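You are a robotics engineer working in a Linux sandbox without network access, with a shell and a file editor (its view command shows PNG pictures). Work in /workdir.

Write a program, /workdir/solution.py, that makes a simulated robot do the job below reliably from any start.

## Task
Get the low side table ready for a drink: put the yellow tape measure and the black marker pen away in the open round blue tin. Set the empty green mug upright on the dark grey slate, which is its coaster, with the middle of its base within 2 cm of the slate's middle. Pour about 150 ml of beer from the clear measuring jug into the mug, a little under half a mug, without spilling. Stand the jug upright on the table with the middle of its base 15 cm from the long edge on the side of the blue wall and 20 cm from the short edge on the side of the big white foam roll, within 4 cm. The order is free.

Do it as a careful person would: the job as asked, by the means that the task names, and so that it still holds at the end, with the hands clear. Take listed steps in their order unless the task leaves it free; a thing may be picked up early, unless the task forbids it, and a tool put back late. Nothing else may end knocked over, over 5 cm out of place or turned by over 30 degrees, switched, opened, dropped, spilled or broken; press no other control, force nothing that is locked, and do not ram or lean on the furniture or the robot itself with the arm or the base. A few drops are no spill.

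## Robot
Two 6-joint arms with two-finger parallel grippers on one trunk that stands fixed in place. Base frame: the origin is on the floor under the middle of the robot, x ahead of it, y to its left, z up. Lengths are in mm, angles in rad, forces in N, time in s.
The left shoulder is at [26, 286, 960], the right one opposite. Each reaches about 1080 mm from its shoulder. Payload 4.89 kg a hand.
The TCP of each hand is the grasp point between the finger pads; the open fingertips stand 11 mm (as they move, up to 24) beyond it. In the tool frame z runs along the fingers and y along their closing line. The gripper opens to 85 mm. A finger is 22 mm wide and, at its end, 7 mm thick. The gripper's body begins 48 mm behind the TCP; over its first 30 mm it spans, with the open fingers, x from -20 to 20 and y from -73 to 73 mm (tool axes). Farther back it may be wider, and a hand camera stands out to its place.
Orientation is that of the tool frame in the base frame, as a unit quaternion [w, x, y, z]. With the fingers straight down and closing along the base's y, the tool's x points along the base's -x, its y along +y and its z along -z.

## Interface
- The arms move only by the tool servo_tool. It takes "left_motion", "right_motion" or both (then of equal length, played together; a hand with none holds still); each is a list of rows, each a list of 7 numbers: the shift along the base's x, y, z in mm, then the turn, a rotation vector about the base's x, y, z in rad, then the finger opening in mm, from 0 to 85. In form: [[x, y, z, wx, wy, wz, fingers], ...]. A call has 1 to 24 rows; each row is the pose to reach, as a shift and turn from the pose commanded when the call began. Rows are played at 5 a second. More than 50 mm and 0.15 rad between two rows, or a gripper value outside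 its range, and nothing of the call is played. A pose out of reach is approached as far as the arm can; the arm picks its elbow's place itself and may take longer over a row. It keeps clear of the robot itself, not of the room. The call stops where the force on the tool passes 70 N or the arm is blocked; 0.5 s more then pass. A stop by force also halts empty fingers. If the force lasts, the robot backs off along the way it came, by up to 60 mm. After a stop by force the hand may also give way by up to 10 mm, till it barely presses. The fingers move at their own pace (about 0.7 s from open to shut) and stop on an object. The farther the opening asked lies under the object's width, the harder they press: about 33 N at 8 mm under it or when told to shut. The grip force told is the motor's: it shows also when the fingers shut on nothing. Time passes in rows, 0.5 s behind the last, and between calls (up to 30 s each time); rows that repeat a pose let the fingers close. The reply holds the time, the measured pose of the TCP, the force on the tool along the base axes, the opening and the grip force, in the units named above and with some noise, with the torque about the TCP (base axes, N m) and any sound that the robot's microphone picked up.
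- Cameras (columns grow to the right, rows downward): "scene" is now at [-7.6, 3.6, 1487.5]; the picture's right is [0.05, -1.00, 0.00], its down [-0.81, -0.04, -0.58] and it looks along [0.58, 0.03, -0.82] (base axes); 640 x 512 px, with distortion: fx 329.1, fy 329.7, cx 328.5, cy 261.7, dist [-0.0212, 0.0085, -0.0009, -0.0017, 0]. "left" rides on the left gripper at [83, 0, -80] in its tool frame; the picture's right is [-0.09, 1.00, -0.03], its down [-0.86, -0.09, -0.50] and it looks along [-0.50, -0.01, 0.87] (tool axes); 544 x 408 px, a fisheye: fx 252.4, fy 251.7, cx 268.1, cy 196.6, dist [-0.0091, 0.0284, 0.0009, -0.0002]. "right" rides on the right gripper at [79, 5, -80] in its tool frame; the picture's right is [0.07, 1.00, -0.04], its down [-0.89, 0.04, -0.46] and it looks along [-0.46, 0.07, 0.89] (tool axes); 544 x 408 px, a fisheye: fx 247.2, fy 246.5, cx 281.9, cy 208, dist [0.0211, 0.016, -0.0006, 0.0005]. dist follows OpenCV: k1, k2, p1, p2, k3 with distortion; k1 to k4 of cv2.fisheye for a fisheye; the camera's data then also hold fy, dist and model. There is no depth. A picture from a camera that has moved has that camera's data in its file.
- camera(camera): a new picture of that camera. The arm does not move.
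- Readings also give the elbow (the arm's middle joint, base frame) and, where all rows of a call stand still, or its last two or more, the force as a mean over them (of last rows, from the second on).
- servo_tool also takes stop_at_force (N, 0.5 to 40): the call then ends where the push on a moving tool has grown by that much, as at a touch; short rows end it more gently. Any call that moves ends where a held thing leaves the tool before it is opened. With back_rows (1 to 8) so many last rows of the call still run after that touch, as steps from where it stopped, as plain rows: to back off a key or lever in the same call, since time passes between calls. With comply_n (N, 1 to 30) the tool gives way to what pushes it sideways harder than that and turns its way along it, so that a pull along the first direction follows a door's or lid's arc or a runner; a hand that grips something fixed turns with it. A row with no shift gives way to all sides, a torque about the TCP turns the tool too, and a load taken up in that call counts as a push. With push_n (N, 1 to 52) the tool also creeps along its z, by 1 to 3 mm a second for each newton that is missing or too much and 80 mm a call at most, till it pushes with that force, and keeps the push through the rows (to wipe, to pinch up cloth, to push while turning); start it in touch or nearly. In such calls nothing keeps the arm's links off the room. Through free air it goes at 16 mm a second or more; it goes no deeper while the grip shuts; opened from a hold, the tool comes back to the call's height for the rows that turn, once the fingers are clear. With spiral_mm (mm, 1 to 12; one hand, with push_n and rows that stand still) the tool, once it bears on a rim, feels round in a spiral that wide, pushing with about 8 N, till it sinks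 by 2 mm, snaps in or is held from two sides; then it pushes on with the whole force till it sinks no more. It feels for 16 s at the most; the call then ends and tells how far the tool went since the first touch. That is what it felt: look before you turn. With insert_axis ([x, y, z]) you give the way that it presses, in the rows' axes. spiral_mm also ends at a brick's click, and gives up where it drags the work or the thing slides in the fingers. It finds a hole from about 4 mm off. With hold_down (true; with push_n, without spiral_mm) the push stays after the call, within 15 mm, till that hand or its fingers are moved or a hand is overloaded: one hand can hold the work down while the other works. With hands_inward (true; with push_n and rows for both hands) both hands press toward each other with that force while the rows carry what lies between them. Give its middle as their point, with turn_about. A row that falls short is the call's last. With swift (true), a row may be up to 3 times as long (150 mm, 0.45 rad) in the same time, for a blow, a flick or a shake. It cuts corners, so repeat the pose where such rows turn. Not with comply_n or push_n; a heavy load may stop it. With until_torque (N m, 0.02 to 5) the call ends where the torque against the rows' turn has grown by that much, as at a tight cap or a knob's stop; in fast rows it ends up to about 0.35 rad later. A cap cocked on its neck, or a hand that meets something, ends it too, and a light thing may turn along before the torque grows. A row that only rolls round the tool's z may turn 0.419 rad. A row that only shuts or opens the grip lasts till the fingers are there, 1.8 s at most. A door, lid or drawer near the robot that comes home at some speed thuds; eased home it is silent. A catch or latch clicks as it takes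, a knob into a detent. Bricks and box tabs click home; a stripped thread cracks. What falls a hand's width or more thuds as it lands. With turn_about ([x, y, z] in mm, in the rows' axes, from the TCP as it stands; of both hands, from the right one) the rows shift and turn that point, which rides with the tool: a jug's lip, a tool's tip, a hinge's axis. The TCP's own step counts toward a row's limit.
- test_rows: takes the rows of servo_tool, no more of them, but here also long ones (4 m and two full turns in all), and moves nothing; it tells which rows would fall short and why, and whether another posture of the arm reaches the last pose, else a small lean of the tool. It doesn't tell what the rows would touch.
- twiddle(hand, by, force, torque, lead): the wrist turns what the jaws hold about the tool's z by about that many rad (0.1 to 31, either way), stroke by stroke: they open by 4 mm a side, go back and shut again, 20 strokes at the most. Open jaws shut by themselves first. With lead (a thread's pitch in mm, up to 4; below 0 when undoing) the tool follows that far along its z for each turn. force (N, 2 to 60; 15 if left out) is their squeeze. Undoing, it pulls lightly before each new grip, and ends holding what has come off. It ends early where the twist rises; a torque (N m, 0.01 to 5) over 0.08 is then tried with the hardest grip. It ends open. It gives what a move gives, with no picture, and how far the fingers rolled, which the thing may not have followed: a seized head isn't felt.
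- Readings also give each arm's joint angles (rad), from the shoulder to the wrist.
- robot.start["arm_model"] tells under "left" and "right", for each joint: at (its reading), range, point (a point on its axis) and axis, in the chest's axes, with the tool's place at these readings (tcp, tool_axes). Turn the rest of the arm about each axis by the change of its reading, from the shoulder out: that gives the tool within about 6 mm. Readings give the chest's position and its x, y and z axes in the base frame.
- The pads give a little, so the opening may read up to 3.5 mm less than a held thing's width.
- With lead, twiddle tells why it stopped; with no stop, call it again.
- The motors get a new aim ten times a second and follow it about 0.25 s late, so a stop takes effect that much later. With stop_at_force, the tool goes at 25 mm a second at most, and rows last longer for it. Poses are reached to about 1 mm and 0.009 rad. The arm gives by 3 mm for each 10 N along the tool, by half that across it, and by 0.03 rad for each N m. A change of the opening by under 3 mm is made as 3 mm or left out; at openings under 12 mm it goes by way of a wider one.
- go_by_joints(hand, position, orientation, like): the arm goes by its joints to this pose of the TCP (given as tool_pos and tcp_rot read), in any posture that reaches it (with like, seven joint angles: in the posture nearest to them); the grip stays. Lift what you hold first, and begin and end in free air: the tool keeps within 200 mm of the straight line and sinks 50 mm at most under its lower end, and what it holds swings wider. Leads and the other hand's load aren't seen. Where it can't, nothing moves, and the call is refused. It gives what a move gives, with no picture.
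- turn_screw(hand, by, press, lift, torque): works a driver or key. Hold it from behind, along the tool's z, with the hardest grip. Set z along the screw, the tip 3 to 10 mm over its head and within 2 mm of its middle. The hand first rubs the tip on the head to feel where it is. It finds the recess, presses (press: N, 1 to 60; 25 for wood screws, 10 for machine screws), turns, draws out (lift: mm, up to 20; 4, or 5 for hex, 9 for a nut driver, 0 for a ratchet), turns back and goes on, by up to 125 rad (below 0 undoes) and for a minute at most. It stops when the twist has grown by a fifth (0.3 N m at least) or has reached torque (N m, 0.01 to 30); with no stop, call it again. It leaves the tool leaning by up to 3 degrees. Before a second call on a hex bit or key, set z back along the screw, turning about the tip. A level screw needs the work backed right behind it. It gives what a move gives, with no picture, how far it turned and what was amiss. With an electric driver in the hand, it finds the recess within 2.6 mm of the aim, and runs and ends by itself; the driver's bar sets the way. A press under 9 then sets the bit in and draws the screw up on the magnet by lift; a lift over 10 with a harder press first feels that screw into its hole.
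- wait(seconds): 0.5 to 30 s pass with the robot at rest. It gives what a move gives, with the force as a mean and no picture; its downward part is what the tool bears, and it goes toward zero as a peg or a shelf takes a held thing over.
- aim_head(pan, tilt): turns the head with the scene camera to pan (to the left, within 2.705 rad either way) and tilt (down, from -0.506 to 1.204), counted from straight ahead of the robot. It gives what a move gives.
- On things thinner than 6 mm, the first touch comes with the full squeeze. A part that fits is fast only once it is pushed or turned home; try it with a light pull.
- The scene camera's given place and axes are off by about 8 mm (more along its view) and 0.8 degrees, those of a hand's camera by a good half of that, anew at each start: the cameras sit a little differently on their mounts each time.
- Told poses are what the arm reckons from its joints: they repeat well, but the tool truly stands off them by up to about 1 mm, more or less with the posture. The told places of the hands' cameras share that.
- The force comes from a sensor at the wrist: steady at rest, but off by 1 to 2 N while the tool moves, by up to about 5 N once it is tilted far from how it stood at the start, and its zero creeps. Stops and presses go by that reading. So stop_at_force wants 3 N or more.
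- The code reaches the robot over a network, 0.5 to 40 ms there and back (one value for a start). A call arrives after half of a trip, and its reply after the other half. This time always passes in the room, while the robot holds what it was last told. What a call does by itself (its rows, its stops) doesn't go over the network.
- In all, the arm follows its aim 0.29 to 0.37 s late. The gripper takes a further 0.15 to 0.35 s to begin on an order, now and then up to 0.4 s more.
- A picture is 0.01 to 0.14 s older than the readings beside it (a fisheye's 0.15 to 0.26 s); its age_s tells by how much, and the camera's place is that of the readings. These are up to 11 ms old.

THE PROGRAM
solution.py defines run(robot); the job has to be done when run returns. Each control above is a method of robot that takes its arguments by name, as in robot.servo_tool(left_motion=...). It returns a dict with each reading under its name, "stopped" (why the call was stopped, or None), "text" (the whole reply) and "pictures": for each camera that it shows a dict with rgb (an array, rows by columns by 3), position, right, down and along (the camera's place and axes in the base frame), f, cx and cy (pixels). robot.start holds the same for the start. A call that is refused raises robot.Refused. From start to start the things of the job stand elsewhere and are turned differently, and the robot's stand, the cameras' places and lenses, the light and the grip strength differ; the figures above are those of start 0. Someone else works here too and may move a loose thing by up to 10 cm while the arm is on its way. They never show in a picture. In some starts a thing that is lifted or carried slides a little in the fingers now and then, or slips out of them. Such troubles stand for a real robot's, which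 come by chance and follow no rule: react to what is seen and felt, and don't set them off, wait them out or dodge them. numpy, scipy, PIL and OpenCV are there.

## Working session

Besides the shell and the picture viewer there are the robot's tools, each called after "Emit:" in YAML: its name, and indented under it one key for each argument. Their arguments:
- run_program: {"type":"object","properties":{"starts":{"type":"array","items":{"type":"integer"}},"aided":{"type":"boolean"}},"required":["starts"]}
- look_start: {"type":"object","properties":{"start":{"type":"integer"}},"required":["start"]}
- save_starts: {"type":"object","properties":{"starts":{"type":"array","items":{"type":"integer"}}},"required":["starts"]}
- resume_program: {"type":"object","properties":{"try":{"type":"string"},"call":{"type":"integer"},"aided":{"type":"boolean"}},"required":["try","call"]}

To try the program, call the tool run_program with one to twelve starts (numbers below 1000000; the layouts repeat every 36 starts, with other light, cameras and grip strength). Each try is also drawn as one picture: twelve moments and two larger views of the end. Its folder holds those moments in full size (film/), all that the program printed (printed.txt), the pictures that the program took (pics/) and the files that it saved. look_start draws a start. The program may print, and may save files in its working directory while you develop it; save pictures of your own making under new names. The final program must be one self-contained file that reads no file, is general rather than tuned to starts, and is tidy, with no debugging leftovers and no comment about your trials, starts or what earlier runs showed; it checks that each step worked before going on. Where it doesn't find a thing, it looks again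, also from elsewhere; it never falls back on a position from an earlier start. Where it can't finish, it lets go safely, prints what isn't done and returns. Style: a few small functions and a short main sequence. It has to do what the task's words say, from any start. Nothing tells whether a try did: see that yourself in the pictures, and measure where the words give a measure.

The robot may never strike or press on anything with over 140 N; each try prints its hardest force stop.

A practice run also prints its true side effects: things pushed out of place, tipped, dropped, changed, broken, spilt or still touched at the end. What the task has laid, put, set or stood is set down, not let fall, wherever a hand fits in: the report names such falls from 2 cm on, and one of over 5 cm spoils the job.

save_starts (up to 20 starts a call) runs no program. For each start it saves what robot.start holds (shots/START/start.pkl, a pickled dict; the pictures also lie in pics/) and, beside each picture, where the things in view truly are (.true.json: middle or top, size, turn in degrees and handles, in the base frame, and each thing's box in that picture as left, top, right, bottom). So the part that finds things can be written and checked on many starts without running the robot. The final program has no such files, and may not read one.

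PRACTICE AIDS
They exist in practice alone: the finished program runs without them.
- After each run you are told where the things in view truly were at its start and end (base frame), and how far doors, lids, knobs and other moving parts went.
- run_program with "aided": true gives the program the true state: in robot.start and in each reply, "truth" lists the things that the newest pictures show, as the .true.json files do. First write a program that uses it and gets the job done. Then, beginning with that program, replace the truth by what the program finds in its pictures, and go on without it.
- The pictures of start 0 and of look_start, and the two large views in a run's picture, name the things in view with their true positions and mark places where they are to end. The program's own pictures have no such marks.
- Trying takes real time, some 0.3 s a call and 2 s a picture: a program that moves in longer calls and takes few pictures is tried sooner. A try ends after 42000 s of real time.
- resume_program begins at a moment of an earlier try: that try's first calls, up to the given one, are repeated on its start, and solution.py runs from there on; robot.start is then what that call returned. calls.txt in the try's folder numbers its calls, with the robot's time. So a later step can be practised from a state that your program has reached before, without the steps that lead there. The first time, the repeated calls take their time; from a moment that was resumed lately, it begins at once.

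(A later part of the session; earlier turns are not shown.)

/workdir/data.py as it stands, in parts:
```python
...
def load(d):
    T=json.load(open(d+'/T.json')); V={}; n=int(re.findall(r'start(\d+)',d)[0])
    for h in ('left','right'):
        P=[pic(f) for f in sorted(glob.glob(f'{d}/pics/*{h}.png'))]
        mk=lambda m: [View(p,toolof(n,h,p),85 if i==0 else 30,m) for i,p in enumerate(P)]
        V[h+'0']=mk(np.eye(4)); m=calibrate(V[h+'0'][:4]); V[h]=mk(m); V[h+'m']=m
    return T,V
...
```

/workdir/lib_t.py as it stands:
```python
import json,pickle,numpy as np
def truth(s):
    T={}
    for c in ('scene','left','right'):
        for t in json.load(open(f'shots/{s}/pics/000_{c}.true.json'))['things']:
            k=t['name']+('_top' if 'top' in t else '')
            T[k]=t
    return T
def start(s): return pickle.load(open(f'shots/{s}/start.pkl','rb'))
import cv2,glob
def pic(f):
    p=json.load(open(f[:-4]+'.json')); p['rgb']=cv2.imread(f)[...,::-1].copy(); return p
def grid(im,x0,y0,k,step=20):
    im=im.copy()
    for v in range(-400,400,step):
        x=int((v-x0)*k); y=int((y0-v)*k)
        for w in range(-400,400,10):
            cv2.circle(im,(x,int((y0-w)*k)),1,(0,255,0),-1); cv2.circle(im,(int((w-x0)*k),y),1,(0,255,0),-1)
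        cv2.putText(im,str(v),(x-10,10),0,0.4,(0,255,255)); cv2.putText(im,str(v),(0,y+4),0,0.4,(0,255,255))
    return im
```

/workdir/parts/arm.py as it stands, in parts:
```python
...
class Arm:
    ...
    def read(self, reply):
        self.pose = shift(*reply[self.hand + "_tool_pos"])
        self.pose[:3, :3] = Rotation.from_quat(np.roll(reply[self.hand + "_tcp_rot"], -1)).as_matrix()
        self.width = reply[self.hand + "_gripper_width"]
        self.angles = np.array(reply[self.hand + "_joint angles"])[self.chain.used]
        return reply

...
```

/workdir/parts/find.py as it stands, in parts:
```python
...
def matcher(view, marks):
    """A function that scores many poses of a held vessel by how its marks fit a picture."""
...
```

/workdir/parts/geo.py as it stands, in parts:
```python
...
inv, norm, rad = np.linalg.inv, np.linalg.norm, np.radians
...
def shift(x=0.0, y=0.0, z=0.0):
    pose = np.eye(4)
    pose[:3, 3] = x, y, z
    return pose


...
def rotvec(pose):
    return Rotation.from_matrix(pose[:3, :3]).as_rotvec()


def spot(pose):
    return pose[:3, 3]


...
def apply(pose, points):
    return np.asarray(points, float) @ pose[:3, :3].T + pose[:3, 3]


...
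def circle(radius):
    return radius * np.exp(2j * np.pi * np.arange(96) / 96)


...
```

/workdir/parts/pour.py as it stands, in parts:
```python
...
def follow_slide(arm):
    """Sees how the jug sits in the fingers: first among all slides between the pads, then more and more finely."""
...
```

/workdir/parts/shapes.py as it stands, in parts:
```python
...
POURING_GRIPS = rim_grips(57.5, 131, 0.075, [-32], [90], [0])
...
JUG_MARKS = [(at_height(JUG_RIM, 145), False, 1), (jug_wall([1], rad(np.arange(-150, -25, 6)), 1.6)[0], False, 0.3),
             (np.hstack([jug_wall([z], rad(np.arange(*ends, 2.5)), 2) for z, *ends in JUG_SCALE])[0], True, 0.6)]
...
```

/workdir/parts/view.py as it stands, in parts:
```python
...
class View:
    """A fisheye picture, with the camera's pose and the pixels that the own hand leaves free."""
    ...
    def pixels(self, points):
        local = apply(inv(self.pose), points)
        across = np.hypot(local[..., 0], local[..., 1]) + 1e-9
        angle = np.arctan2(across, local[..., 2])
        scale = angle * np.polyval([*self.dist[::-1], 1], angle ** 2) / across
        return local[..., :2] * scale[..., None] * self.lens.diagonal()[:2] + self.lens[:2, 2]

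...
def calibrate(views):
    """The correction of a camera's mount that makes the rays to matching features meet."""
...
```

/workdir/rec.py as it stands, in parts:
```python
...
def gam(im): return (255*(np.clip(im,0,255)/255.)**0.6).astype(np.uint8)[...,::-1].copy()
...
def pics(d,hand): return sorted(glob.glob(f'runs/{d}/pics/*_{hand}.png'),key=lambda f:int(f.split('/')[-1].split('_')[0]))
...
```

```bash
cd /workdir && cat parts/geo.py parts/view.py parts/find.py parts/look.py; cat rec.py ed.py dbg.py build.sh
```

```text
"""Readies the side table for a drink: pen and tape into the tin, mug onto its coaster, beer poured, jug stood aside.

Poses are 4 x 4 matrices in the base frame, lengths are in mm, and flat outlines are arrays of x + iy.
"""
from collections import namedtuple
from itertools import combinations, product

import cv2
import numpy as np
from scipy.optimize import brentq, least_squares
from scipy.spatial import KDTree
from scipy.spatial.transform import Rotation

inv, norm, rad = np.linalg.inv, np.linalg.norm, np.radians

SERVING = 150           # ml
JUG_PLACE = 150, 200    # from the table's far edge (blue wall) and right edge (foam roll)
GAPS = 20, 12, 6        # room to leave around other things, best first
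OVERHEAD = 215          # height over the table at which a hand passes over everything
STREAM_DEPTH = 11.1     # how far the beer stands over the jug's lip when a pour is cut off
SLIDE = 32              # how much lower than it was gripped a load may come to hang
CARRY_HEIGHTS = 32, 138, 155, 195
TURN_STEP = np.pi / 6


class Trouble(Exception):
    """A step did not work."""


# ---------------------------------------------------------------- geometry

def shift(x=0.0, y=0.0, z=0.0):
    pose = np.eye(4)
    pose[:3, 3] = x, y, z
    return pose


def turn(x=0.0, y=0.0, z=0.0):
    pose = np.eye(4)
    pose[:3, :3] = cv2.Rodrigues(np.array([x, y, z], float))[0]
    return pose


def rotvec(pose):
    return Rotation.from_matrix(pose[:3, :3]).as_rotvec()


def spot(pose):
    return pose[:3, 3]


def heading(pose):
    return np.arctan2(pose[1, 0], pose[0, 0])


def stand(point, yaw=0.0):
    return shift(*point) @ turn(z=yaw)


def hold(point, yaw=0.0, lean=0.0):
    """Tool pose with the fingers down and closing across yaw; a lean tips them toward yaw."""
    return stand(point, yaw) @ turn(y=np.pi - lean)


def apply(pose, points):
    return np.asarray(points, float) @ pose[:3, :3].T + pose[:3, 3]


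def apart(a, b):
    """Level distance between two poses."""
    return norm(spot(a)[:2] - spot(b)[:2])


def raised(pose, ground, height):
    """The pose, lifted to at least that height over the ground."""
    return shift(z=max(0, spot(ground)[2] + height - spot(pose)[2])) @ pose


def ease(count):
    """So many steps up to 1, beginning and ending slowly."""
    return (1 - np.cos(np.pi * np.arange(1, count + 1) / count)) / 2


def line(a, b, pace=1.0, long_way=False):
    """Eased poses from a to b, turning about the vertical the short or the long way round."""
    quat = Rotation.from_matrix((b @ inv(a))[:3, :3]).as_quat()
    twist = np.angle(complex(quat[3], quat[2]) ** 2)
    swing = rotvec(turn(z=-twist) @ b @ inv(a))
    twist -= long_way * np.copysign(2 * np.pi, twist)
    way = spot(b) - spot(a)
    count = int(max(norm(way) / 30, (abs(twist) + norm(swing)) / 0.088) / pace) + 1
    return [stand(spot(a) + t * way, t * twist) @ turn(*t * swing) @ shift(*-spot(a)) @ a for t in ease(count)]


def circle(radius):
    return radius * np.exp(2j * np.pi * np.arange(96) / 96)


def box(length, width):
    corners = np.array([1, -1, -1, 1, 1]) * length / 2 + np.array([1j, 1j, -1j, -1j, 1j]) * width / 2
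    sides = zip(corners, corners[1:])
    return np.concatenate([np.linspace(a, b, int(abs(b - a) / 2) + 1, endpoint=False) for a, b in sides])


def at_height(outline, height):
    return np.c_[outline.real, outline.imag, np.full(len(outline), height)]


def walls(*parts):
    """Points on upright walls, each given as outline, bottom and top."""
    return np.array([(p.real, p.imag, z) for outline, bottom, top in parts
                     for p in outline[::2] for z in range(top, bottom - 1, -8)])


def hand_parts(width):
    """Corners of the convex parts of a gripper, in the tool frame."""
    inner, tip = width / 2, 24.5 - 13 * (width / 85) ** 3
    pad = [(12, inner - 1, tip), (12, inner + 9, tip), (12, inner - 1, tip - 38), (14, inner + 17, tip - 38)]
    link = [(20, inner - 2, tip - 38), (16, inner + 30, tip - 42), (16, 68 + width / 14, -63),
            (20, 4, -68), (20, 60, -78)]
    body = [(20, 30, -48), (38, 40, -78)]
    mirrored = [[(i * x, j * y, z) for x, y, z in part for i in (-1, 1)] for part in (pad, link) for j in (-1, 1)]
    return mirrored + [[(i * x, j * y, z) for x, y, z in body for i in (-1, 1) for j in (-1, 1)]]


def hand_points(width):
    """Points all over a gripper and its camera, in the tool frame."""
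    parts = hand_parts(width) + [list(product((40, 108), (-28, 28), (-70, -110)))]
    return np.concatenate([np.linspace(a, b, 4) for part in parts for a, b in combinations(part, 2)])


# ---------------------------------------------------------------- pictures

class View:
    """A fisheye picture, with the camera's pose and the pixels that the own hand leaves free."""

    def __init__(self, picture, tool, width, mount=np.eye(4)):
        self.rgb = cv2.GaussianBlur(np.asarray(picture["rgb"], np.float32), (0, 0), 0.7)
        self.pose = shift(*picture["position"])
        self.pose[:3, :3] = np.array([picture["right"], picture["down"], picture["along"]]).T
        self.pose = self.pose @ mount
        self.lens = np.array([[picture["f"], 0, picture["cx"]], [0, picture["fy"], picture["cy"]], [0, 0, 1]])
        self.dist = np.array(picture["dist"], float)
        rows, columns = np.indices(self.rgb.shape[:2])
        self.free = np.float32(np.hypot(columns - picture["cx"], rows - picture["cy"]) < 0.475 * rows.shape[1])
        for part in hand_parts(width):
            cv2.fillConvexPoly(self.free, cv2.convexHull(np.int32(self.pixels(apply(tool, part)))), 0)
        self.free = cv2.erode(self.free, np.ones((7, 7)))

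    def pixels(self, points):
        local = apply(inv(self.pose), points)
        across = np.hypot(local[..., 0], local[..., 1]) + 1e-9
        angle = np.arctan2(across, local[..., 2])
        scale = angle * np.polyval([*self.dist[::-1], 1], angle ** 2) / across
        return local[..., :2] * scale[..., None] * self.lens.diagonal()[:2] + self.lens[:2, 2]

    def rays(self, pixels):
        """Unit rays in the camera's own axes."""
        flat = cv2.fisheye.undistortPoints(np.array(pixels, float).reshape(-1, 1, 2), self.lens, self.dist)[:, 0]
        rays = np.c_[flat, np.ones(len(flat))]
        return rays / norm(rays, axis=1)[:, None]

    def sample(self, points):
        """Colours at a two-dimensional array of points, and how far each is in view."""
        pixels = np.float32(self.pixels(points))
        return tuple(cv2.remap(image, pixels, None, cv2.INTER_LINEAR) for image in (self.rgb, self.free))


def features(view):
    """The camera's pose, its rays to the spots that stand out in a view, and what these look like."""
    image = cv2.createCLAHE(3.0, (4, 4)).apply(np.uint8(16 * np.sqrt(0.99 * view.rgb.mean(2))))
    keys, looks = cv2.SIFT_create(contrastThreshold=0.02).detectAndCompute(image, np.uint8(view.free))
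    return view.pose, view.rays([key.pt for key in keys]), looks


def calibrate(views):
    """The correction of a camera's mount that makes the rays to matching features meet."""
    pairs = []
    for (a, rays_a, looks_a), (b, rays_b, looks_b) in combinations(map(features, views), 2):
        matches = [first for first, second in cv2.BFMatcher().knnMatch(looks_a, looks_b, k=2)
                   if first.distance < 0.75 * second.distance]
        if apart(a, b) > 50:
            pairs.append((a, rays_a[[m.queryIdx for m in matches]], b, rays_b[[m.trainIdx for m in matches]]))

    def mount(x):
        return shift(*4 * x[:3]) @ turn(*0.008 * x[3:])

    def misses(x):
        result = [0.3 * x]
        for a, rays_a, b, rays_b in pairs:
            a, b = a @ mount(x), b @ mount(x)
            rays_a, rays_b, base = rays_a @ a[:3, :3].T, rays_b @ b[:3, :3].T, spot(b) - spot(a)
            across_a, across_b = np.cross(base, rays_a), np.cross(base, rays_b)
            result.append(250 * (across_a * rays_b).sum(1) / np.hypot(norm(across_a, axis=1), norm(across_b, axis=1)))
        return np.concatenate(result)

    x = np.zeros(6)
    for pixels in (3, 1, 0.4):
        x = least_squares(misses, x, loss="cauchy", f_scale=pixels).x
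    return mount(x)


def edges(rgb, step=1):
    """The doubled direction of the edge at each pixel, as a complex number that is small where there is none."""
    dy, dx = np.gradient(cv2.GaussianBlur(np.sqrt(rgb), (0, 0), 0.8), axis=(0, 1))
    return ((dy - 1j * dx) ** 2).sum(2) / ((dx * dx + dy * dy).sum(2) + 0.025 * step)


def plan_view(views, frame, cells, step, colour):
    """A colour's share, or else the edges, on a plane, averaged over the views."""
    y, x = (np.indices((2 * cells + 1,) * 2) - cells) * step
    points, total, seen = apply(frame, np.dstack([x, y, 0 * x])), 0j, 0.1 * len(views)
    for view in views:
        rgb, free = view.sample(points)
        free = cv2.erode(free, np.ones((5, 5)))
        field = np.clip(colour(*cv2.split(rgb + 4)), 0, 1) if colour else edges(rgb, step)
        total, seen = total + free * field, seen + free
    return cv2.GaussianBlur(np.float32(np.dstack([total.real / seen, total.imag / seen])), (0, 0), 1.0)


def search(views, cues, around, span, swing, step):
    """Score and pose of the best match of the cues within span mm and swing rad of a pose."""
    radius = int(max(np.abs(points).max() for _, points, _, _ in cues) / step) + 2
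    cells, turns = int(span / step), int(swing * radius / 2)
    yaws, scores = np.linspace(-swing, swing, 2 * turns + 1), 0
    for height, points, colour, weight in cues:
        field = plan_view(views, around @ shift(z=height), cells + radius, step, colour)
        layers = []
        for turned in np.outer(np.exp(1j * yaws), points):
            along = np.roll(turned, 1) - np.roll(turned, -1)
            template = np.zeros((2 * radius + 1,) * 2, np.complex64)
            np.add.at(template, tuple(np.int32(np.round([turned.imag / step, turned.real / step])) + radius),
                      weight / len(points) * (1 if colour else along / along.conj()))
            layers.append(cv2.matchTemplate(field, np.dstack([template.real, template.imag]), cv2.TM_CCORR))
        scores = scores + np.array(layers)
    i, y, x = np.unravel_index(scores.argmax(), scores.shape)
    return scores.max(), around @ stand([(x - cells) * step, (y - cells) * step, 0], yaws[i])


def best(matches):
    return max(matches, key=lambda match: match[0])


def refine(views, cues, pose, nudges, step, swing):
    """Like a short search, but also off the plane: follows the nudges as long as the match gets clearly better."""
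    def nearby(around):
        return search(views, cues, around, 3 * step, swing, step)

    score, pose = nearby(pose)
    for _ in range(12):
        better, nudged = best(nearby(pose @ way) for nudge in nudges for way in (nudge, inv(nudge)))
        if better < score + 0.004:
            break
        score, pose = better, nudged
    return score, pose


def matcher(view, marks):
    """A function that scores many poses of a held vessel by how its marks fit a picture."""
    redness, lines = np.log(view.rgb + 4) @ [1, -1, 0], edges(view.rgb)
    red = np.clip(12 * (redness - cv2.GaussianBlur(redness, (0, 0), 4)), 0, 1)
    maps = np.float32(np.dstack([lines.real, lines.imag, red]) * view.free[..., None])

    def scores(poses, blur):
        total, blurred = 0, cv2.GaussianBlur(maps, (0, 0), blur)
        for points, printed, weight in marks:
            pixels = np.float32(view.pixels(points @ poses[:, :3, :3].swapaxes(1, 2) + poses[:, None, :3, 3]))
            real, imaginary, ink = cv2.split(cv2.remap(blurred, pixels, None, cv2.INTER_LINEAR))
            along = 2 * np.angle(np.gradient(pixels @ [1, 1j], axis=1))
            total = total + weight * (ink if printed else real * np.cos(along) + imaginary * np.sin(along)).mean(1)
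        return total

    return scores


# ---------------------------------------------------------------- looking

# Where the left hand surveys the table from (x, y, z, yaw, lean); the right hand mirrors it.
VIEWPOINTS = (520, 200, 880, -0.3, 0), (620, 180, 760, 1.1, -0.5), (780, 100, 850, 0, 0), (700, -40, 780, -1.2, -0.1)


def make_way(room, working=None):
    for arm in room.arms:
        if arm is not working and apart(arm.pose, arm.rest) > 10:
            arm.travel(arm.rest)


def find_table(views):
    cues = [(0, box(*TABLE_TOP), EDGE, 1)]
    score, table = best(search(views, cues, shift(750, 0, height), 300, 0.3, 6) for height in range(360, 540, 20))
    for step in (3, 1.5):
        score, table = refine(views, cues, table, [shift(z=step)], step, 0.01 * step)
    if score < 0.3:
        raise Trouble("the table is not to be seen")
    return table


def find_clutter(views, room):
    """Points on the other things: where no view shows bare wood."""
    y, x = (np.argwhere(plan_view(views, room.table @ shift(z=30), 44, 8, wood)[..., 0] < 0.08).T - 44) * 8
    feet = np.c_[x, y, 0 * x][(np.abs(x) < TABLE_TOP[0] / 2 - 30) & (np.abs(y) < TABLE_TOP[1] / 2 - 30)]
    feet = apply(room.table, feet)
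    for thing in room.things:
        if thing.pose is not None:
            feet = feet[norm(feet - spot(thing.pose), axis=1) > norm(thing.shape.walls[:, :2], axis=1).max() + 25]
    return np.concatenate([feet + [0, 0, z] for z in range(0, 90, 12)])


def is_in_tin(room, pose, within=90):
    return pose is not None and room.tin.pose is not None and apart(pose, room.tin.pose) < within


def grounded(room, thing, pose):
    """The pose at the height of what bears the thing there."""
    height, slate = 0, room.slate.pose
    if thing.shape.grips and is_in_tin(room, pose):
        height = TIN_FLOOR
    elif thing.shape.grips and slate is not None and (2 * np.abs(spot(inv(slate) @ pose)) < SLATE_TOP)[:2].all():
        height = SLATE_TOP[2]
    return stand([*spot(pose)[:2], spot(room.table)[2] + height], heading(pose))


def locate(views, room, thing, around, span):
    """Sets the thing's pose to the best match within span, or to None."""
    matches = []
    for shape in thing.shapes:
        _, pose = search(views, shape.cues, around, span, shape.swing, 3)
        matches.append((*search(views, shape.cues, grounded(room, thing, pose), 8, shape.swing, 1), shape))
    score, pose, thing.shape = best(matches)
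    half_hidden = thing is room.pen and is_in_tin(room, pose, 70) and is_in_tin(room, room.tape.pose)
    thing.pose = pose if score > thing.shape.least * (0.7 if half_hidden else 1) else None


def survey(room):
    """Both hands look over the table from several sides, each time from other places."""
    views, aside = [], shift(*np.array([-40, -90, 30]) * np.sin(2 * room.surveys))
    room.surveys += 1
    for arm in room.arms:
        make_way(room, arm)
        poses = [aside @ hold([x, y * arm.side, z], yaw * arm.side, lean) for x, y, z, yaw, lean in VIEWPOINTS]
        views += arm.look_from(pose for pose in poses if arm.route(arm.overhead(pose)))
    room.table = room.left.table = room.right.table = find_table(views)
    for thing in room.things:
        locate(views, room, thing, room.table, 370)
    room.clutter = find_clutter(views, room)


def lookouts(room, thing, distance):
    """An arm, and three poses side by side from which it sees a thing from above."""
    arms = sorted(room.arms, key=lambda arm: apart(arm.base, thing.pose) + 0.4 * apart(arm.pose, thing.pose))
    top = spot(thing.pose) + [0, 0, max(thing.shape.walls[:, 2].max(), 30)]
    for lean, arm, yaw in product((0, 0.25, 0.5, 0.7), arms, (0, 0.5, -0.5, 1.1, -1.1)):
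        stops = [hold(top, yaw, lean) @ shift(0.16 * distance - 70, y * arm.side, -distance) for y in (120, 0, -120)]
        if arm.route(arm.overhead(stops[0]) + stops):
            return arm, stops
    raise Trouble("no hand can look at the %s" % thing.name)


def close_views(room, thing, distance=220):
    arm, stops = lookouts(room, thing, distance)
    make_way(room, arm)
    return arm.look_from(stops)


def inspect(room, *things):
    """Finds things from close by; one that is not near its last place is sought all over the table."""
    for thing in things:
        for seek in (thing.pose is None, True):
            if seek:
                survey(room)
            if thing.pose is not None:
                locate(close_views(room, thing), room, thing, thing.pose, 130)
            if thing.pose is not None:
                break
    for thing in things:
        if thing.pose is None:
            raise Trouble("the %s is not to be seen" % thing.name)


def confirm(view, thing, slack=4):
    """Makes sure that a thing's outline, or else the whole thing, still matches best where it was found."""
    for cues in (thing.shape.cues[:1], thing.shape.cues):
        here, _ = search([view], cues, thing.pose, slack, min(thing.shape.swing, 0.1), 2)
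        anywhere, _ = search([view], cues, thing.pose, 120, thing.shape.swing, 2)
        if here > max(0.86 * anywhere, 0.22):
            return
    if thing.is_news("moved"):
        raise Trouble("the %s has been moved" % thing.name)
from lib_t import *; from mont import mont
import time,sys
exec(''.join(open(f'parts/{f}.py').read() for f in 'geo view find arm shapes look handle pour job'.split()))
np.set_printoptions(precision=1,suppress=True)
def recs(d): return pickle.load(open(glob.glob(f'runs/{d}')[0]+'/rec.pkl','rb'))[0]
def gam(im): return (255*(np.clip(im,0,255)/255.)**0.6).astype(np.uint8)[...,::-1].copy()
def rect(v,F,c=125,step=1):
    y,x=(np.indices((2*c+1,)*2)-c)*step; rgb,fr=v.sample(apply(F,np.dstack([x,y,0*x]))); return gam(rgb*(.3+.7*fr[...,None]))
def mag(f): return np.uint8(np.clip(np.hypot(f[...,0],f[...,1])*300,0,255))
SH={'slate':SLATE,'tin':TIN,'mug':MUG,'jug':JUG,'marker pen':PEN,'tape measure':TAPE}
def draw(v,cues,P,im=None,col=(0,255,0),k=1):
    if im is None: im=cv2.resize(gam(v.rgb),None,fx=k,fy=k,interpolation=cv2.INTER_CUBIC)
    for z,o,c,w in cues:
        if c is None:
            for p in v.pixels(apply(P,np.c_[o.real,o.imag,z+0*o.real]))[::2]: cv2.circle(im,tuple(np.int32((p+.5)*k).tolist()),1,col,-1)
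    return im
import json
def pv(f,mount=np.eye(4)):
    """View from a saved picture (tool pose guessed from the camera pose)."""
    j=json.load(open(f[:-4]+'.json')); j['rgb']=cv2.imread(f)[...,::-1]
    C=shift(*j['position']); C[:3,:3]=np.array([j['right'],j['down'],j['along']]).T
    T=shift(81,0,-80); T[:3,:3]=np.array([[0,1,0],[-.88,0,-.475],[-.475,0,.88]]).T
    return View(j,C@inv(T),85,mount)
def pics(d,hand): return sorted(glob.glob(f'runs/{d}/pics/*_{hand}.png'),key=lambda f:int(f.split('/')[-1].split('_')[0]))
def pmount(d,hand): return calibrate([pv(f) for f in pics(d,hand) if not f.split('/')[-1].startswith('000')][:7])
def rep(f,a,b):
    p=f'/workdir/parts/{f}.py'; s=open(p).read(); assert s.count(a)==1,(f,a,s.count(a)); open(p,'w').write(s.replace(a,b))
def fun(f,name,new):
    import re
    p=f'/workdir/parts/{f}.py'; s=open(p).read(); m=re.search(r'^( *)def %s\(.*?(?=\n\n+ {0,%d}\S|\n*\Z)'%(name,len(re.search(r'^( *)def %s\('%name,s,re.M)[1])),s,re.M|re.S)
    open(p,'w').write(s[:m.start()]+new.strip('\n')+s[m.end():] if new else s[:m.start()].rstrip('\n')+s[m.end():])


import pickle, time
np.set_printoptions(precision=1, suppress=True)
REC, TR, NAMES = [], {}, {'tin': 'biscuit tin', 'jug': 'measuring jug'}
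_View = View
class View(_View):
    def __init__(self, picture, tool, width, mount=np.eye(4)):
        _View.__init__(self, picture, tool, width, mount); self.args = picture, tool, width, mount
_read = Arm.read
def read(self, reply):
    TR.update({t['name'] + ('_top' if 'top' in t else ''): t for t in reply.get('truth', [])}); TR['t'] = reply['time']
    if reply.get('stopped') and 'as was asked' not in reply['stopped']: print('   stop', reply['time'], reply['stopped'][:200])
    return _read(self, reply)
Arm.read = read
def tpose(name):
    t = TR.get(NAMES.get(name, name))
    return t and stand([*t['centre'][:2], t['foot_top_z'][0]], rad(t['yaw'] + 90 * (name == 'marker pen'))) @ shift({'mug': -19, 'jug': -14.5, 'marker pen': -3}.get(name, 0))
def terr(name, pose):
    T = tpose(name)
    return '' if T is None or pose is None else np.r_[spot(inv(T) @ pose), np.degrees(heading(inv(T) @ pose))]
_locate, _confirm, _follow, _run, _pick, _set, _tip = locate, confirm, follow_slide, run, pick, set_down, tip
def locate(views, room, thing, around, span):
    _locate(views, room, thing, around, span)
    REC.append(('locate', thing.name, [v.args for v in views], around, span, tpose(thing.name), thing.pose, room.table))
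    if thing.pose is None or tpose(thing.name) is not None and norm(terr(thing.name, thing.pose)[:2]) > 7: print(TR['t'], 'locate', span, thing.name, None if thing.pose is None else spot(thing.pose), terr(thing.name, thing.pose))
def confirm(view, thing, slack=4):
    REC.append(('confirm', thing.name, [view.args], thing.pose, 120, tpose(thing.name), None, None))
    return _confirm(view, thing, slack)
def follow_slide(arm):
    g = arm.grip; look = arm.look
    def rec(settle):
        v = look(settle); REC.append(('study', 'jug', [v.args], arm.pose @ inv(g), 0, tpose('jug'), tpose('mug'), None)); return v
    arm.look = rec
    try: _follow(arm)
    finally:
        del arm.look
        d = g @ inv(arm.grip); print(TR['t'], 'slide', spot(inv(JUG_LIP) @ d @ JUG_LIP), np.degrees(rotvec(d)), 'tilt %.1f' % np.degrees(np.arccos((arm.pose @ inv(arm.grip))[2, 2])), TR.get('measuring jug', {}).get('tilt'))
_check = has_slipped
def has_slipped(arm):
    look = arm.look
    def rec(settle):
        v = look(settle); REC.append(('hold', arm.load.name, [v.args], arm.pose @ inv(arm.grip), 0, tpose(arm.load.name), None, None)); return v
    arm.look = rec
    try: return _check(arm)
    finally: del arm.look
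_level, _beer = beer_level, beer_in_jug
def beer_level(view, jug):
    REC.append(('level', 'jug', [view.args], jug, 0, tpose('jug'), None, None)); l = _level(view, jug); print('level', l, end=' '); return l
def beer_in_jug(room):
    b = _beer(room); print('ml %.0f' % b, 'dz %.1f' % (REC[-1][3][2, 3] - room.table[2, 3])); return b - FAKE[0]
def pick(room, thing, arm, grip):
    v = _pick(room, thing, arm, grip); print(TR['t'], 'PICK', thing.name, arm.hand, 'lean %.0f' % np.degrees(np.arccos(-grip[2, 2])), 'w', arm.width, end='; '); return v
def set_down(room, arm, goal):
    f = arm.fingers
    def rec(o): print(TR['t'], 'SET', spot(arm.pose @ inv(arm.grip)) - spot(goal), 'w', arm.width); f(o)
    arm.fingers = rec
    try: _set(room, arm, goal)
    finally: del arm.fingers
FAKE = [0]
def tip(arm, mug, first, last):
    print(TR['t'], 'TIP %.1f %.1f side %.0f' % (first, last, np.degrees(heading(inv(arm.table) @ mug))))
    if DRY: FAKE[0] += 150
    _tip(arm, mug, *((15, 22) if DRY else (first, last)))
def run(robot):
    try: _run(robot)
    finally: pickle.dump((REC, TR), open('rec.pkl', 'wb'))
#!/bin/bash
cd /workdir; cat parts/{geo,view,find,arm,shapes,look,handle,pour,job}.py "$@" > solution.py
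python3 - <<'P'
import dis,builtins,types
src=open('solution.py').read(); c=compile(src,'s','exec'); M={}; exec(c,M)
def walk(c):
    for i in dis.get_instructions(c):
        if i.opname=='LOAD_GLOBAL' and i.argval not in M and not hasattr(builtins,i.argval): print('UNDEFINED',i.argval,c.co_name)
    for k in c.co_consts:
        if isinstance(k,types.CodeType): walk(k)
walk(c)
P
```

```bash
cd /workdir && cat runs/031_start1442/printed.txt; sed -n 318,365p runs/031_start1442/calls.txt | cut -c1-220; ls runs/031_start1442/pics | grep png | tail -40 | tr '\n' ' '; cat runs/031_start1442/pics/380_right.json 2>/dev/null | head -50
```

```text
pour beer: the mug has been moved
pour beer: the jug did not come down at its place
pour beer: the jug did not come down at its place
pour beer: the jug did not come down at its place
pour beer: the jug did not come down at its place
pour beer: the jug did not come down at its place
stand jug aside: the jug did not come down at its place
stand jug aside: the jug did not come down at its place
stand jug aside: the jug did not come down at its place
stand jug aside: the jug did not come down at its place
stand jug aside: there is no way to carry the jug
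stand jug aside: there is no way to carry the jug
set mug on slate: there is no way to carry the jug
set mug on slate: there is no way to carry the jug
put tape away: there is no way to carry the jug
put tape away: there is no way to carry the jug
put pen away: there is no way to carry the jug
put pen away: there is no way to carry the jug
make way: there is no way to carry the jug
make way: there is no way to carry the jug
make way: there is no way to carry the jug
make way: there is no way to carry the jug
make way: there is no way to carry the jug
make way: there is no way to carry the jug
NOT DONE: put pen away
NOT DONE: put tape away
NOT DONE: set mug on slate
NOT DONE: pour beer
NOT DONE: stand jug aside
318 547.6 s servo_tool
319 548.6 s wait
320 548.7 s camera
321 551.0 s servo_tool
322 554.5 s servo_tool
323 555.6 s wait
324 555.6 s camera
325 559.3 s servo_tool
326 560.6 s servo_tool
327 560.7 s camera
328 562.2 s servo_tool
329 562.3 s camera
330 564.2 s servo_tool
331 564.3 s camera
332 567.6 s servo_tool
333 567.7 s camera
334 568.8 s wait
335 568.9 s camera
336 570.4 s camera
337 574.5 s servo_tool
338 574.6 s camera
339 578.7 s servo_tool
340 578.7 s camera
341 580.6 s servo_tool
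342 584.9 s servo_tool
343 585.0 s camera
344 586.1 s servo_tool
345 586.1 s camera
346 587.8 s servo_tool
347 587.8 s camera
348 589.8 s servo_tool
349 589.8 s camera
350 593.2 s servo_tool
351 593.2 s camera
352 595.8 s servo_tool
353 597.5 s servo_tool
354 598.3 s servo_tool
355 599.2 s servo_tool
356 601.3 s servo_tool
357 604.1 s servo_tool
358 605.8 s servo_tool
359 606.7 s servo_tool
360 607.6 s servo_tool
361 611.7 s servo_tool
362 614.5 s servo_tool
363 616.2 s servo_tool
364 617.0 s servo_tool
365 617.9 s servo_tool
276_right.png 279_right.png 282_right.png 286_right.png 289_right.png 292_right.png 295_right.png 299_right.png 302_right.png 305_right.png 307_right.png 309_right.png 311_right.png 323_right.png 326_right.png 329_right.png 332_right.png 335_right.png 338_right.png 342_right.png 345_right.png 348_right.png 351_right.png 354_right.png 357_right.png 360_right.png 365_right.png 368_right.png 370_right.png 372_right.png 374_right.png 376_right.png 377_right.png 379_right.png 381_right.png 385_right.png 387_right.png 389_right.png 391_right.png 393_right.png 
```

```bash
cd /workdir && cat > t1442.py <<'E'
from rec import *
st=pickle.load(open('shots/1442/start.pkl','rb'))
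def tool0(hand):
    P=shift(*st[hand+'_tool_pos']); P[:3,:3]=Rotation.from_quat(np.roll(st[hand+'_tcp_rot'],-1)).as_matrix(); return P
def cam(j):
    C=shift(*j['position']); C[:3,:3]=np.array([j['right'],j['down'],j['along']]).T; return C
CT=inv(tool0('right'))@cam(st['pictures']['right'])
d='031_start1442'
def V(f,w=85,mount=np.eye(4)):
    j=json.load(open(f[:-4]+'.json')); j['rgb']=cv2.imread(f)[...,::-1]
    T=cam(j)@inv(CT); v=View(j,T,w,mount); v.tool=T; return v
fs=[f for f in pics(d,'right') if not f.split('/')[-1].startswith('000')]
M=calibrate([V(f) for f in fs[:7]])
print(spot(M),np.degrees(rotvec(M)))
if __name__=='__main__':
    ims=[]
    g=POURING_GRIPS[0]
    for n in (368,370,372,374,376,377,379,381,385,387,389,393):
        v=V(f'runs/{d}/pics/{n}_right.png',3,M)
        class A: pass
        a=A(); a.look=lambda settle: v; a.pose=v.tool; a.grip=g
        try: follow_slide(a); r=''
        except Trouble as e: r=e
        sc=matcher(v,JUG_MARKS)
        D=inv(POURING_GRIPS[0])@a.grip
        print(n,spot(D),np.degrees(rotvec(D)),'%.2f'%sc((a.pose@inv(a.grip))[None],1.25)[0],r,'tilt %.1f'%np.degrees(np.arccos((a.pose@inv(a.grip))[2,2])))
        if n in (377,379,381,385): g=a.grip
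        im=gam(v.rgb)
        for pts,_,_ in JUG_MARKS:
            for p in v.pixels(apply(a.pose@inv(a.grip),pts))[::2]: cv2.circle(im,tuple(np.int32(p+.5).tolist()),1,(0,255,0),-1)
        ims.append(im)
    cv2.imwrite('m.png',np.vstack([np.hstack(ims[i:i+3]) for i in (3,6,9)]))
E
OMP_NUM_THREADS=1 python3 t1442.py
```

```text
[-2.6  1.3  5.5] [-0.1 -0.   0.1]
368 [ 2.5 -0.5 -4. ] [-0.4 -1.7  0.4] 0.87  tilt 1.9
370 [ 2.  -0.5 -3. ] [-0.4 -1.5  0.4] 0.87  tilt 1.7
372 [ 2.  -0.8 -2.5] [-0.4 -1.2  1. ] 0.89  tilt 1.4
374 [  4.1  -2.  -11.2] [-0.4 -2.1 -0.6] 0.90  tilt 2.1
376 [  4.3  -1.8 -10.7] [-0.4 -2.1 -0.2] 0.89  tilt 2.1
377 [  5.8  -2.  -10.7] [-0.5 -2.1  1.4] 0.89  tilt 2.0
379 [  4.4  -4.  -12.2] [-0.9 -2.   0.2] 0.85  tilt 53.4
381 [  4.9  -3.8 -12.5] [-1. -2. -0.] 0.86  tilt 65.2
385 [  6.8  -5.1 -15.4] [-1.5 -2.7  0.6] 0.94  tilt 1.2
387 [  6.8  -5.1 -15.1] [-1.7 -2.4  0.6] 0.94  tilt 1.0
389 [  7.6  -5.4 -15.6] [-1.8 -2.6  1.2] 0.95  tilt 1.3
393 [  6.6  -5.4 -16.1] [-1.8 -2.6 -0. ] 0.86  tilt 0.7
```

View /workdir/m.png

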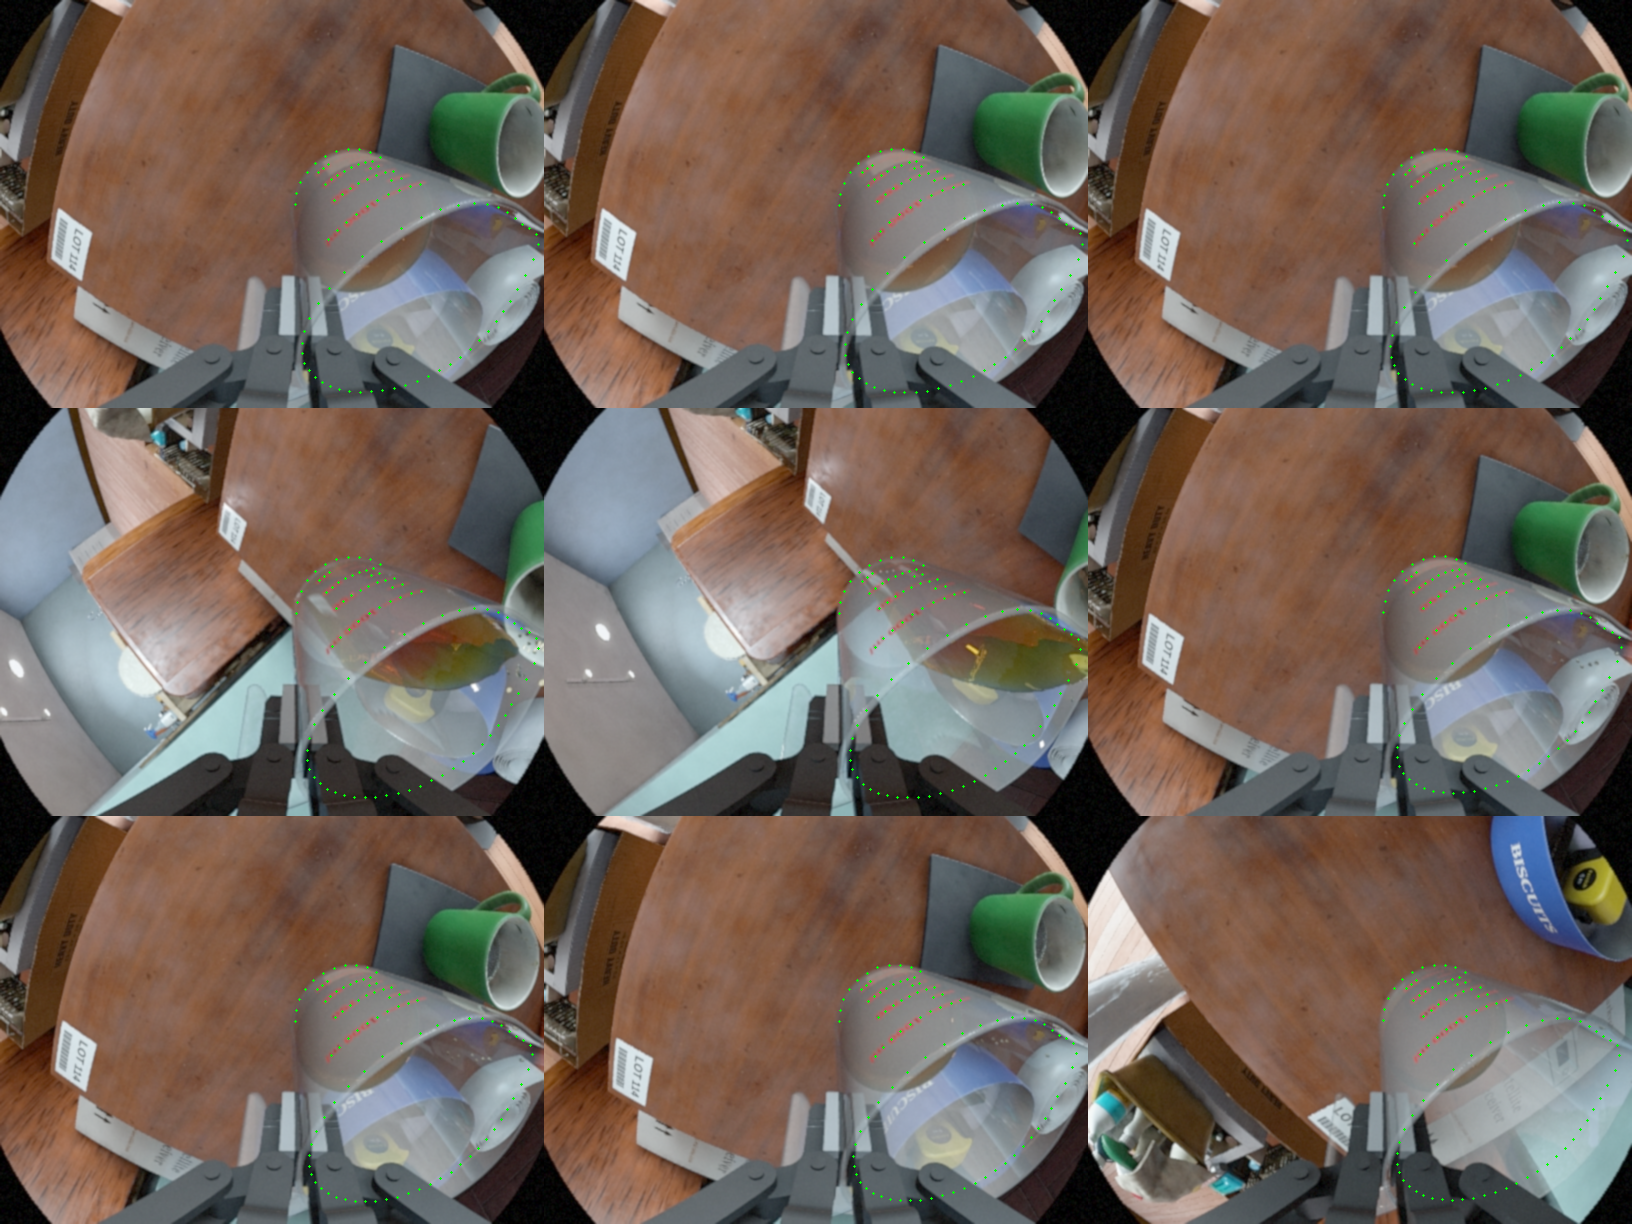

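```bash
cd /workdir && cat > t1442b.py <<'E'
from t1442 import *
for f in glob.glob('shots/1442/**/*.true.json',recursive=True)[:1]:
    for t in json.load(open(f)):
        if 'jug' in t['name'] or 'table' in t['name']: print(t)
for n in (360,365,368,393):
    v=V(f'runs/{d}/pics/{n}_right.png'); print(n,spot(v.tool),np.degrees(np.arccos(-v.tool[2,2])))
print([f.split('/')[-1][:3] for f in fs[:20]])
for f in fs[:16]: print(f[-13:-10],spot(V(f).tool),end='; ')
for k in (4,7,10,13):
    M=calibrate([V(f) for f in fs[:k]]); print(k,spot(M),np.degrees(rotvec(M)))
ims=[cv2.resize(gam(V(f'runs/{d}/pics/{n}_right.png').rgb)[120:400,220:540],None,fx=1.7,fy=1.7,interpolation=cv2.INTER_CUBIC) for n in (368,372,374,377,385,393)]
cv2.imwrite('m.png',np.vstack([np.hstack(ims[i:i+3]) for i in (0,3)]))
E
OMP_NUM_THREADS=1 python3 t1442b.py; ls runs | tail -5; cat runs/*1442*/printed.txt | tail -5 | cut -c1-900
```

```text
[-2.6  1.3  5.5] [-0.1 -0.   0.1]
031_start1469
031_start1470
031_start1473
031_start1474
032_start1442
NOT DONE: pour beer
NOT DONE: stand jug aside
595.8 left [320.3, 399.8, 960.1] [0.0, 0.249, 0.969, 0.0] [-0.3, 0.0, 0.4] [-0.01, -0.05, 0.0] 85.3 None
595.8 right [846.4, -271.5, 577.4] [0.037, 0.334, 0.941, 0.041] [0.5, 0.5, -3.6] [-0.22, 0.2, 0.01] 3.2 None
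[('measuring jug', [884.0, -243.0, 521.0], [173.0, 120.0, 145.0], [445.0, 596.0])]Traceback (most recent call last):
  File "/workdir/t1442b.py", line 4, in <module>
    if 'jug' in t['name'] or 'table' in t['name']: print(t)
                ~^^^^^^^^
TypeError: string indices must be integers, not 'str'
```

View /workdir/m.png

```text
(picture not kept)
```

```bash
cd /workdir && python3 - <<'E'
s=open('t1442b.py').read()
s=s.replace("for t in json.load(open(f)):","J=json.load(open(f)); print(J.keys())\n    for t in [x for v in J.values() if isinstance(v,list) for x in v if isinstance(x,dict)]:")
open('t1442b.py','w').write(s)
E
OMP_NUM_THREADS=1 python3 t1442b.py
```

```text
[-2.6  1.3  5.5] [-0.1 -0.   0.1]
dict_keys(['time_s', 'things'])
{'name': 'measuring jug', 'centre': [780.0, -206.0, 517.0], 'size': [173.0, 120.0, 145.0], 'yaw': -97.0, 'tilt': 0, 'foot_top_z': [445.0, 590.0], 'handles': [[770.0, -286.0, 525.0]], 'box': [320, 208, 358, 245]}
{'name': 'low side table', 'top': [778.0, -56.0, 445.0], 'size': [520.0, 680.0], 'yaw': -5.0}
360 [ 743.6 -235.8  645.4] 4.485414017427985
365 [ 743.8 -235.4  575.9] 4.380361521051037
368 [ 743.7 -235.3  607.8] 3.8366846848740948
393 [ 846.6 -271.1  621.1] 6.2509704711386815
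['022', '026', '030', '034', '038', '041', '045', '049', '052', '056', '198', '202', '205', '208', '213', '216', '218', '220', '226', '228']
022 [ 520.4 -200.   880.2]; 026 [ 620.1 -180.1  760.3]; 030 [779.7 -99.6 849.6]; 034 [700.5  39.6 780.8]; 038 [ 831.5 -109.5  751.2]; 041 [832.   10.5 751.7]; 045 [832.2 130.1 751.3]; 049 [ 627.9 -373.6  694.6]; 052 [ 627.5 -254.8  694.5]; 056 [ 627.3 -134.   694.9]; 198 [ 878.2 -403.4  759.6]; 202 [ 772.2 -349.   760.3]; 205 [ 664.5 -294.   759.6]; 208 [ 717.7 -372.   598.6]; 213 [ 717.1 -371.4  529. ]; 216 [ 717.2 -371.3  560.8]; 4 [-2.4  0.6  6.4] [-0.1 -0.   0.1]
7 [-2.6  1.3  5.5] [-0.1 -0.   0.1]
10 [-2.2  0.7  5.4] [-0.1 -0.   0.1]
13 [-2.6  1.3  5.3] [-0.   0.   0.1]
```

View /workdir/m.png

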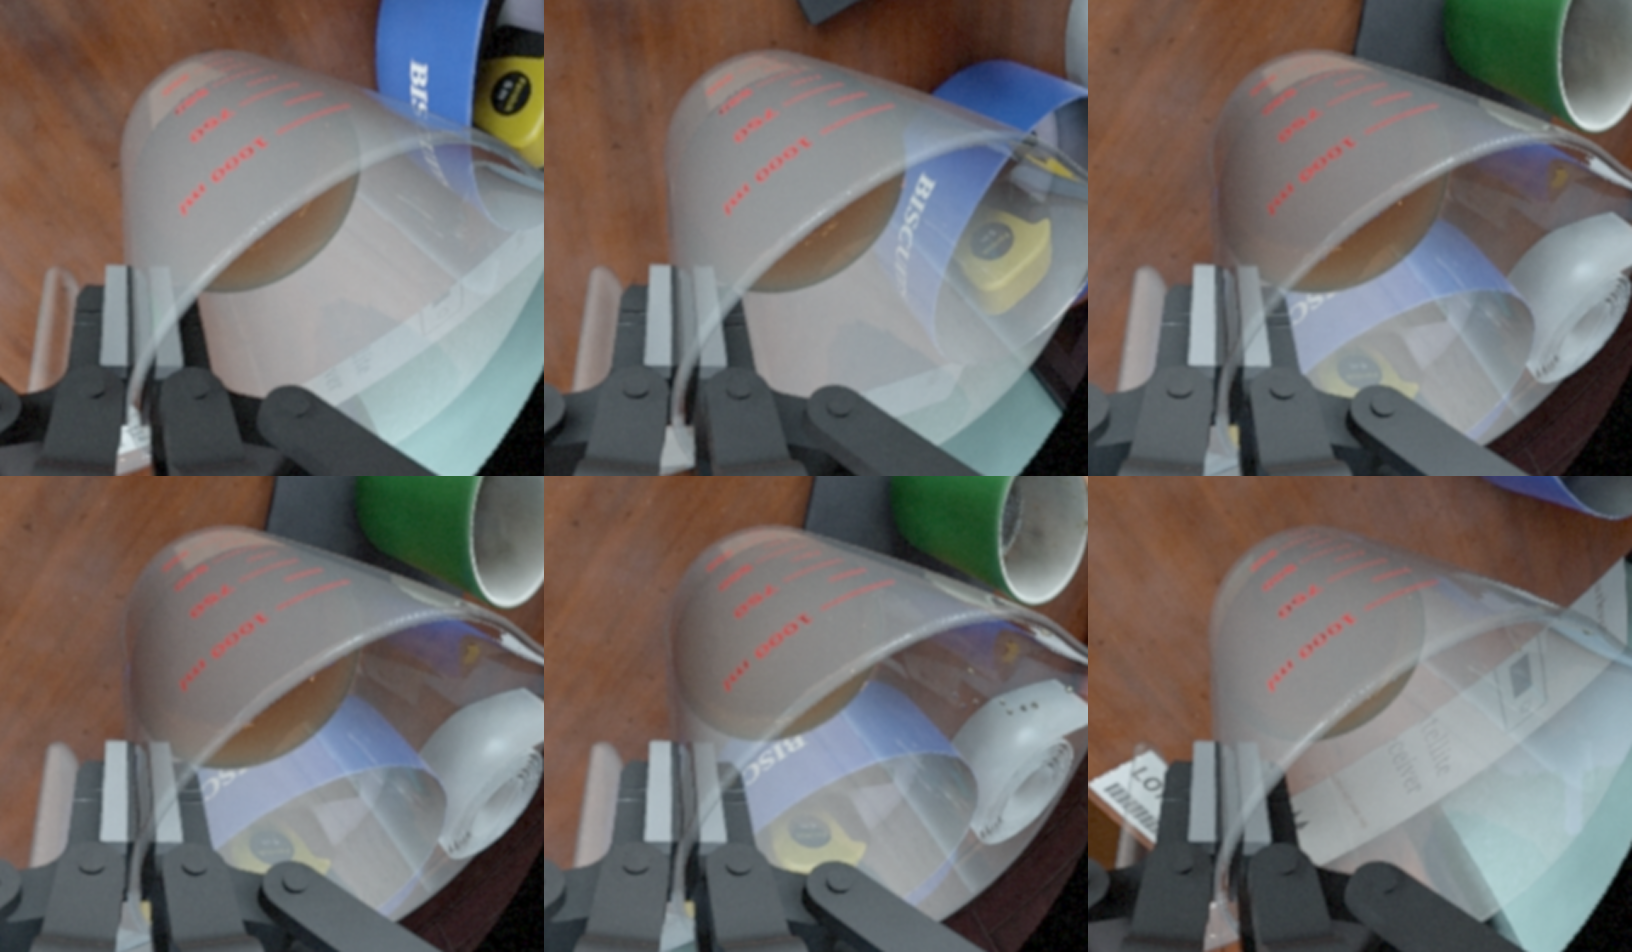

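```bash
cd /workdir && cat > gather.py <<'E'
from rec import *
out=[]
for f in sorted(glob.glob('runs/*/rec.pkl')):
    try: R=pickle.load(open(f,'rb'))[0]
    except Exception as e: continue
    n=[r for r in R if r[0] in('hold','study') and r[1]=='jug' and len(r)>5 and r[5] is not None]
    if n: print(f.split('/')[1],sum(r[0]=='hold' for r in n),sum(r[0]=='study' for r in n),end=' | ')
    out+=[(f.split('/')[1],)+r for r in n]
pickle.dump(out,open('held.pkl','wb')); print(len(out))
E
OMP_NUM_THREADS=1 python3 gather.py; nproc
```

```text
013_start2 0 2 | 014_start12 0 2 | 014_start18 0 4 | 014_start22 0 2 | 014_start33 0 4 | 014_start34 0 2 | 014_start8 0 4 | 015_start3 0 4 | 015_start33 0 2 | 015_start4 0 3 | 015_start8 0 4 | 016_start12 0 6 | 016_start137 0 4 | 016_start18 0 8 | 016_start22 0 4 | 016_start69 0 4 | 017_start12 2 4 | 017_start137 2 4 | 017_start200 3 4 | 017_start301 2 4 | 017_start34 3 4 | 017_start402 3 5 | 017_start503 2 4 | 017_start604 2 4 | 111
2
```

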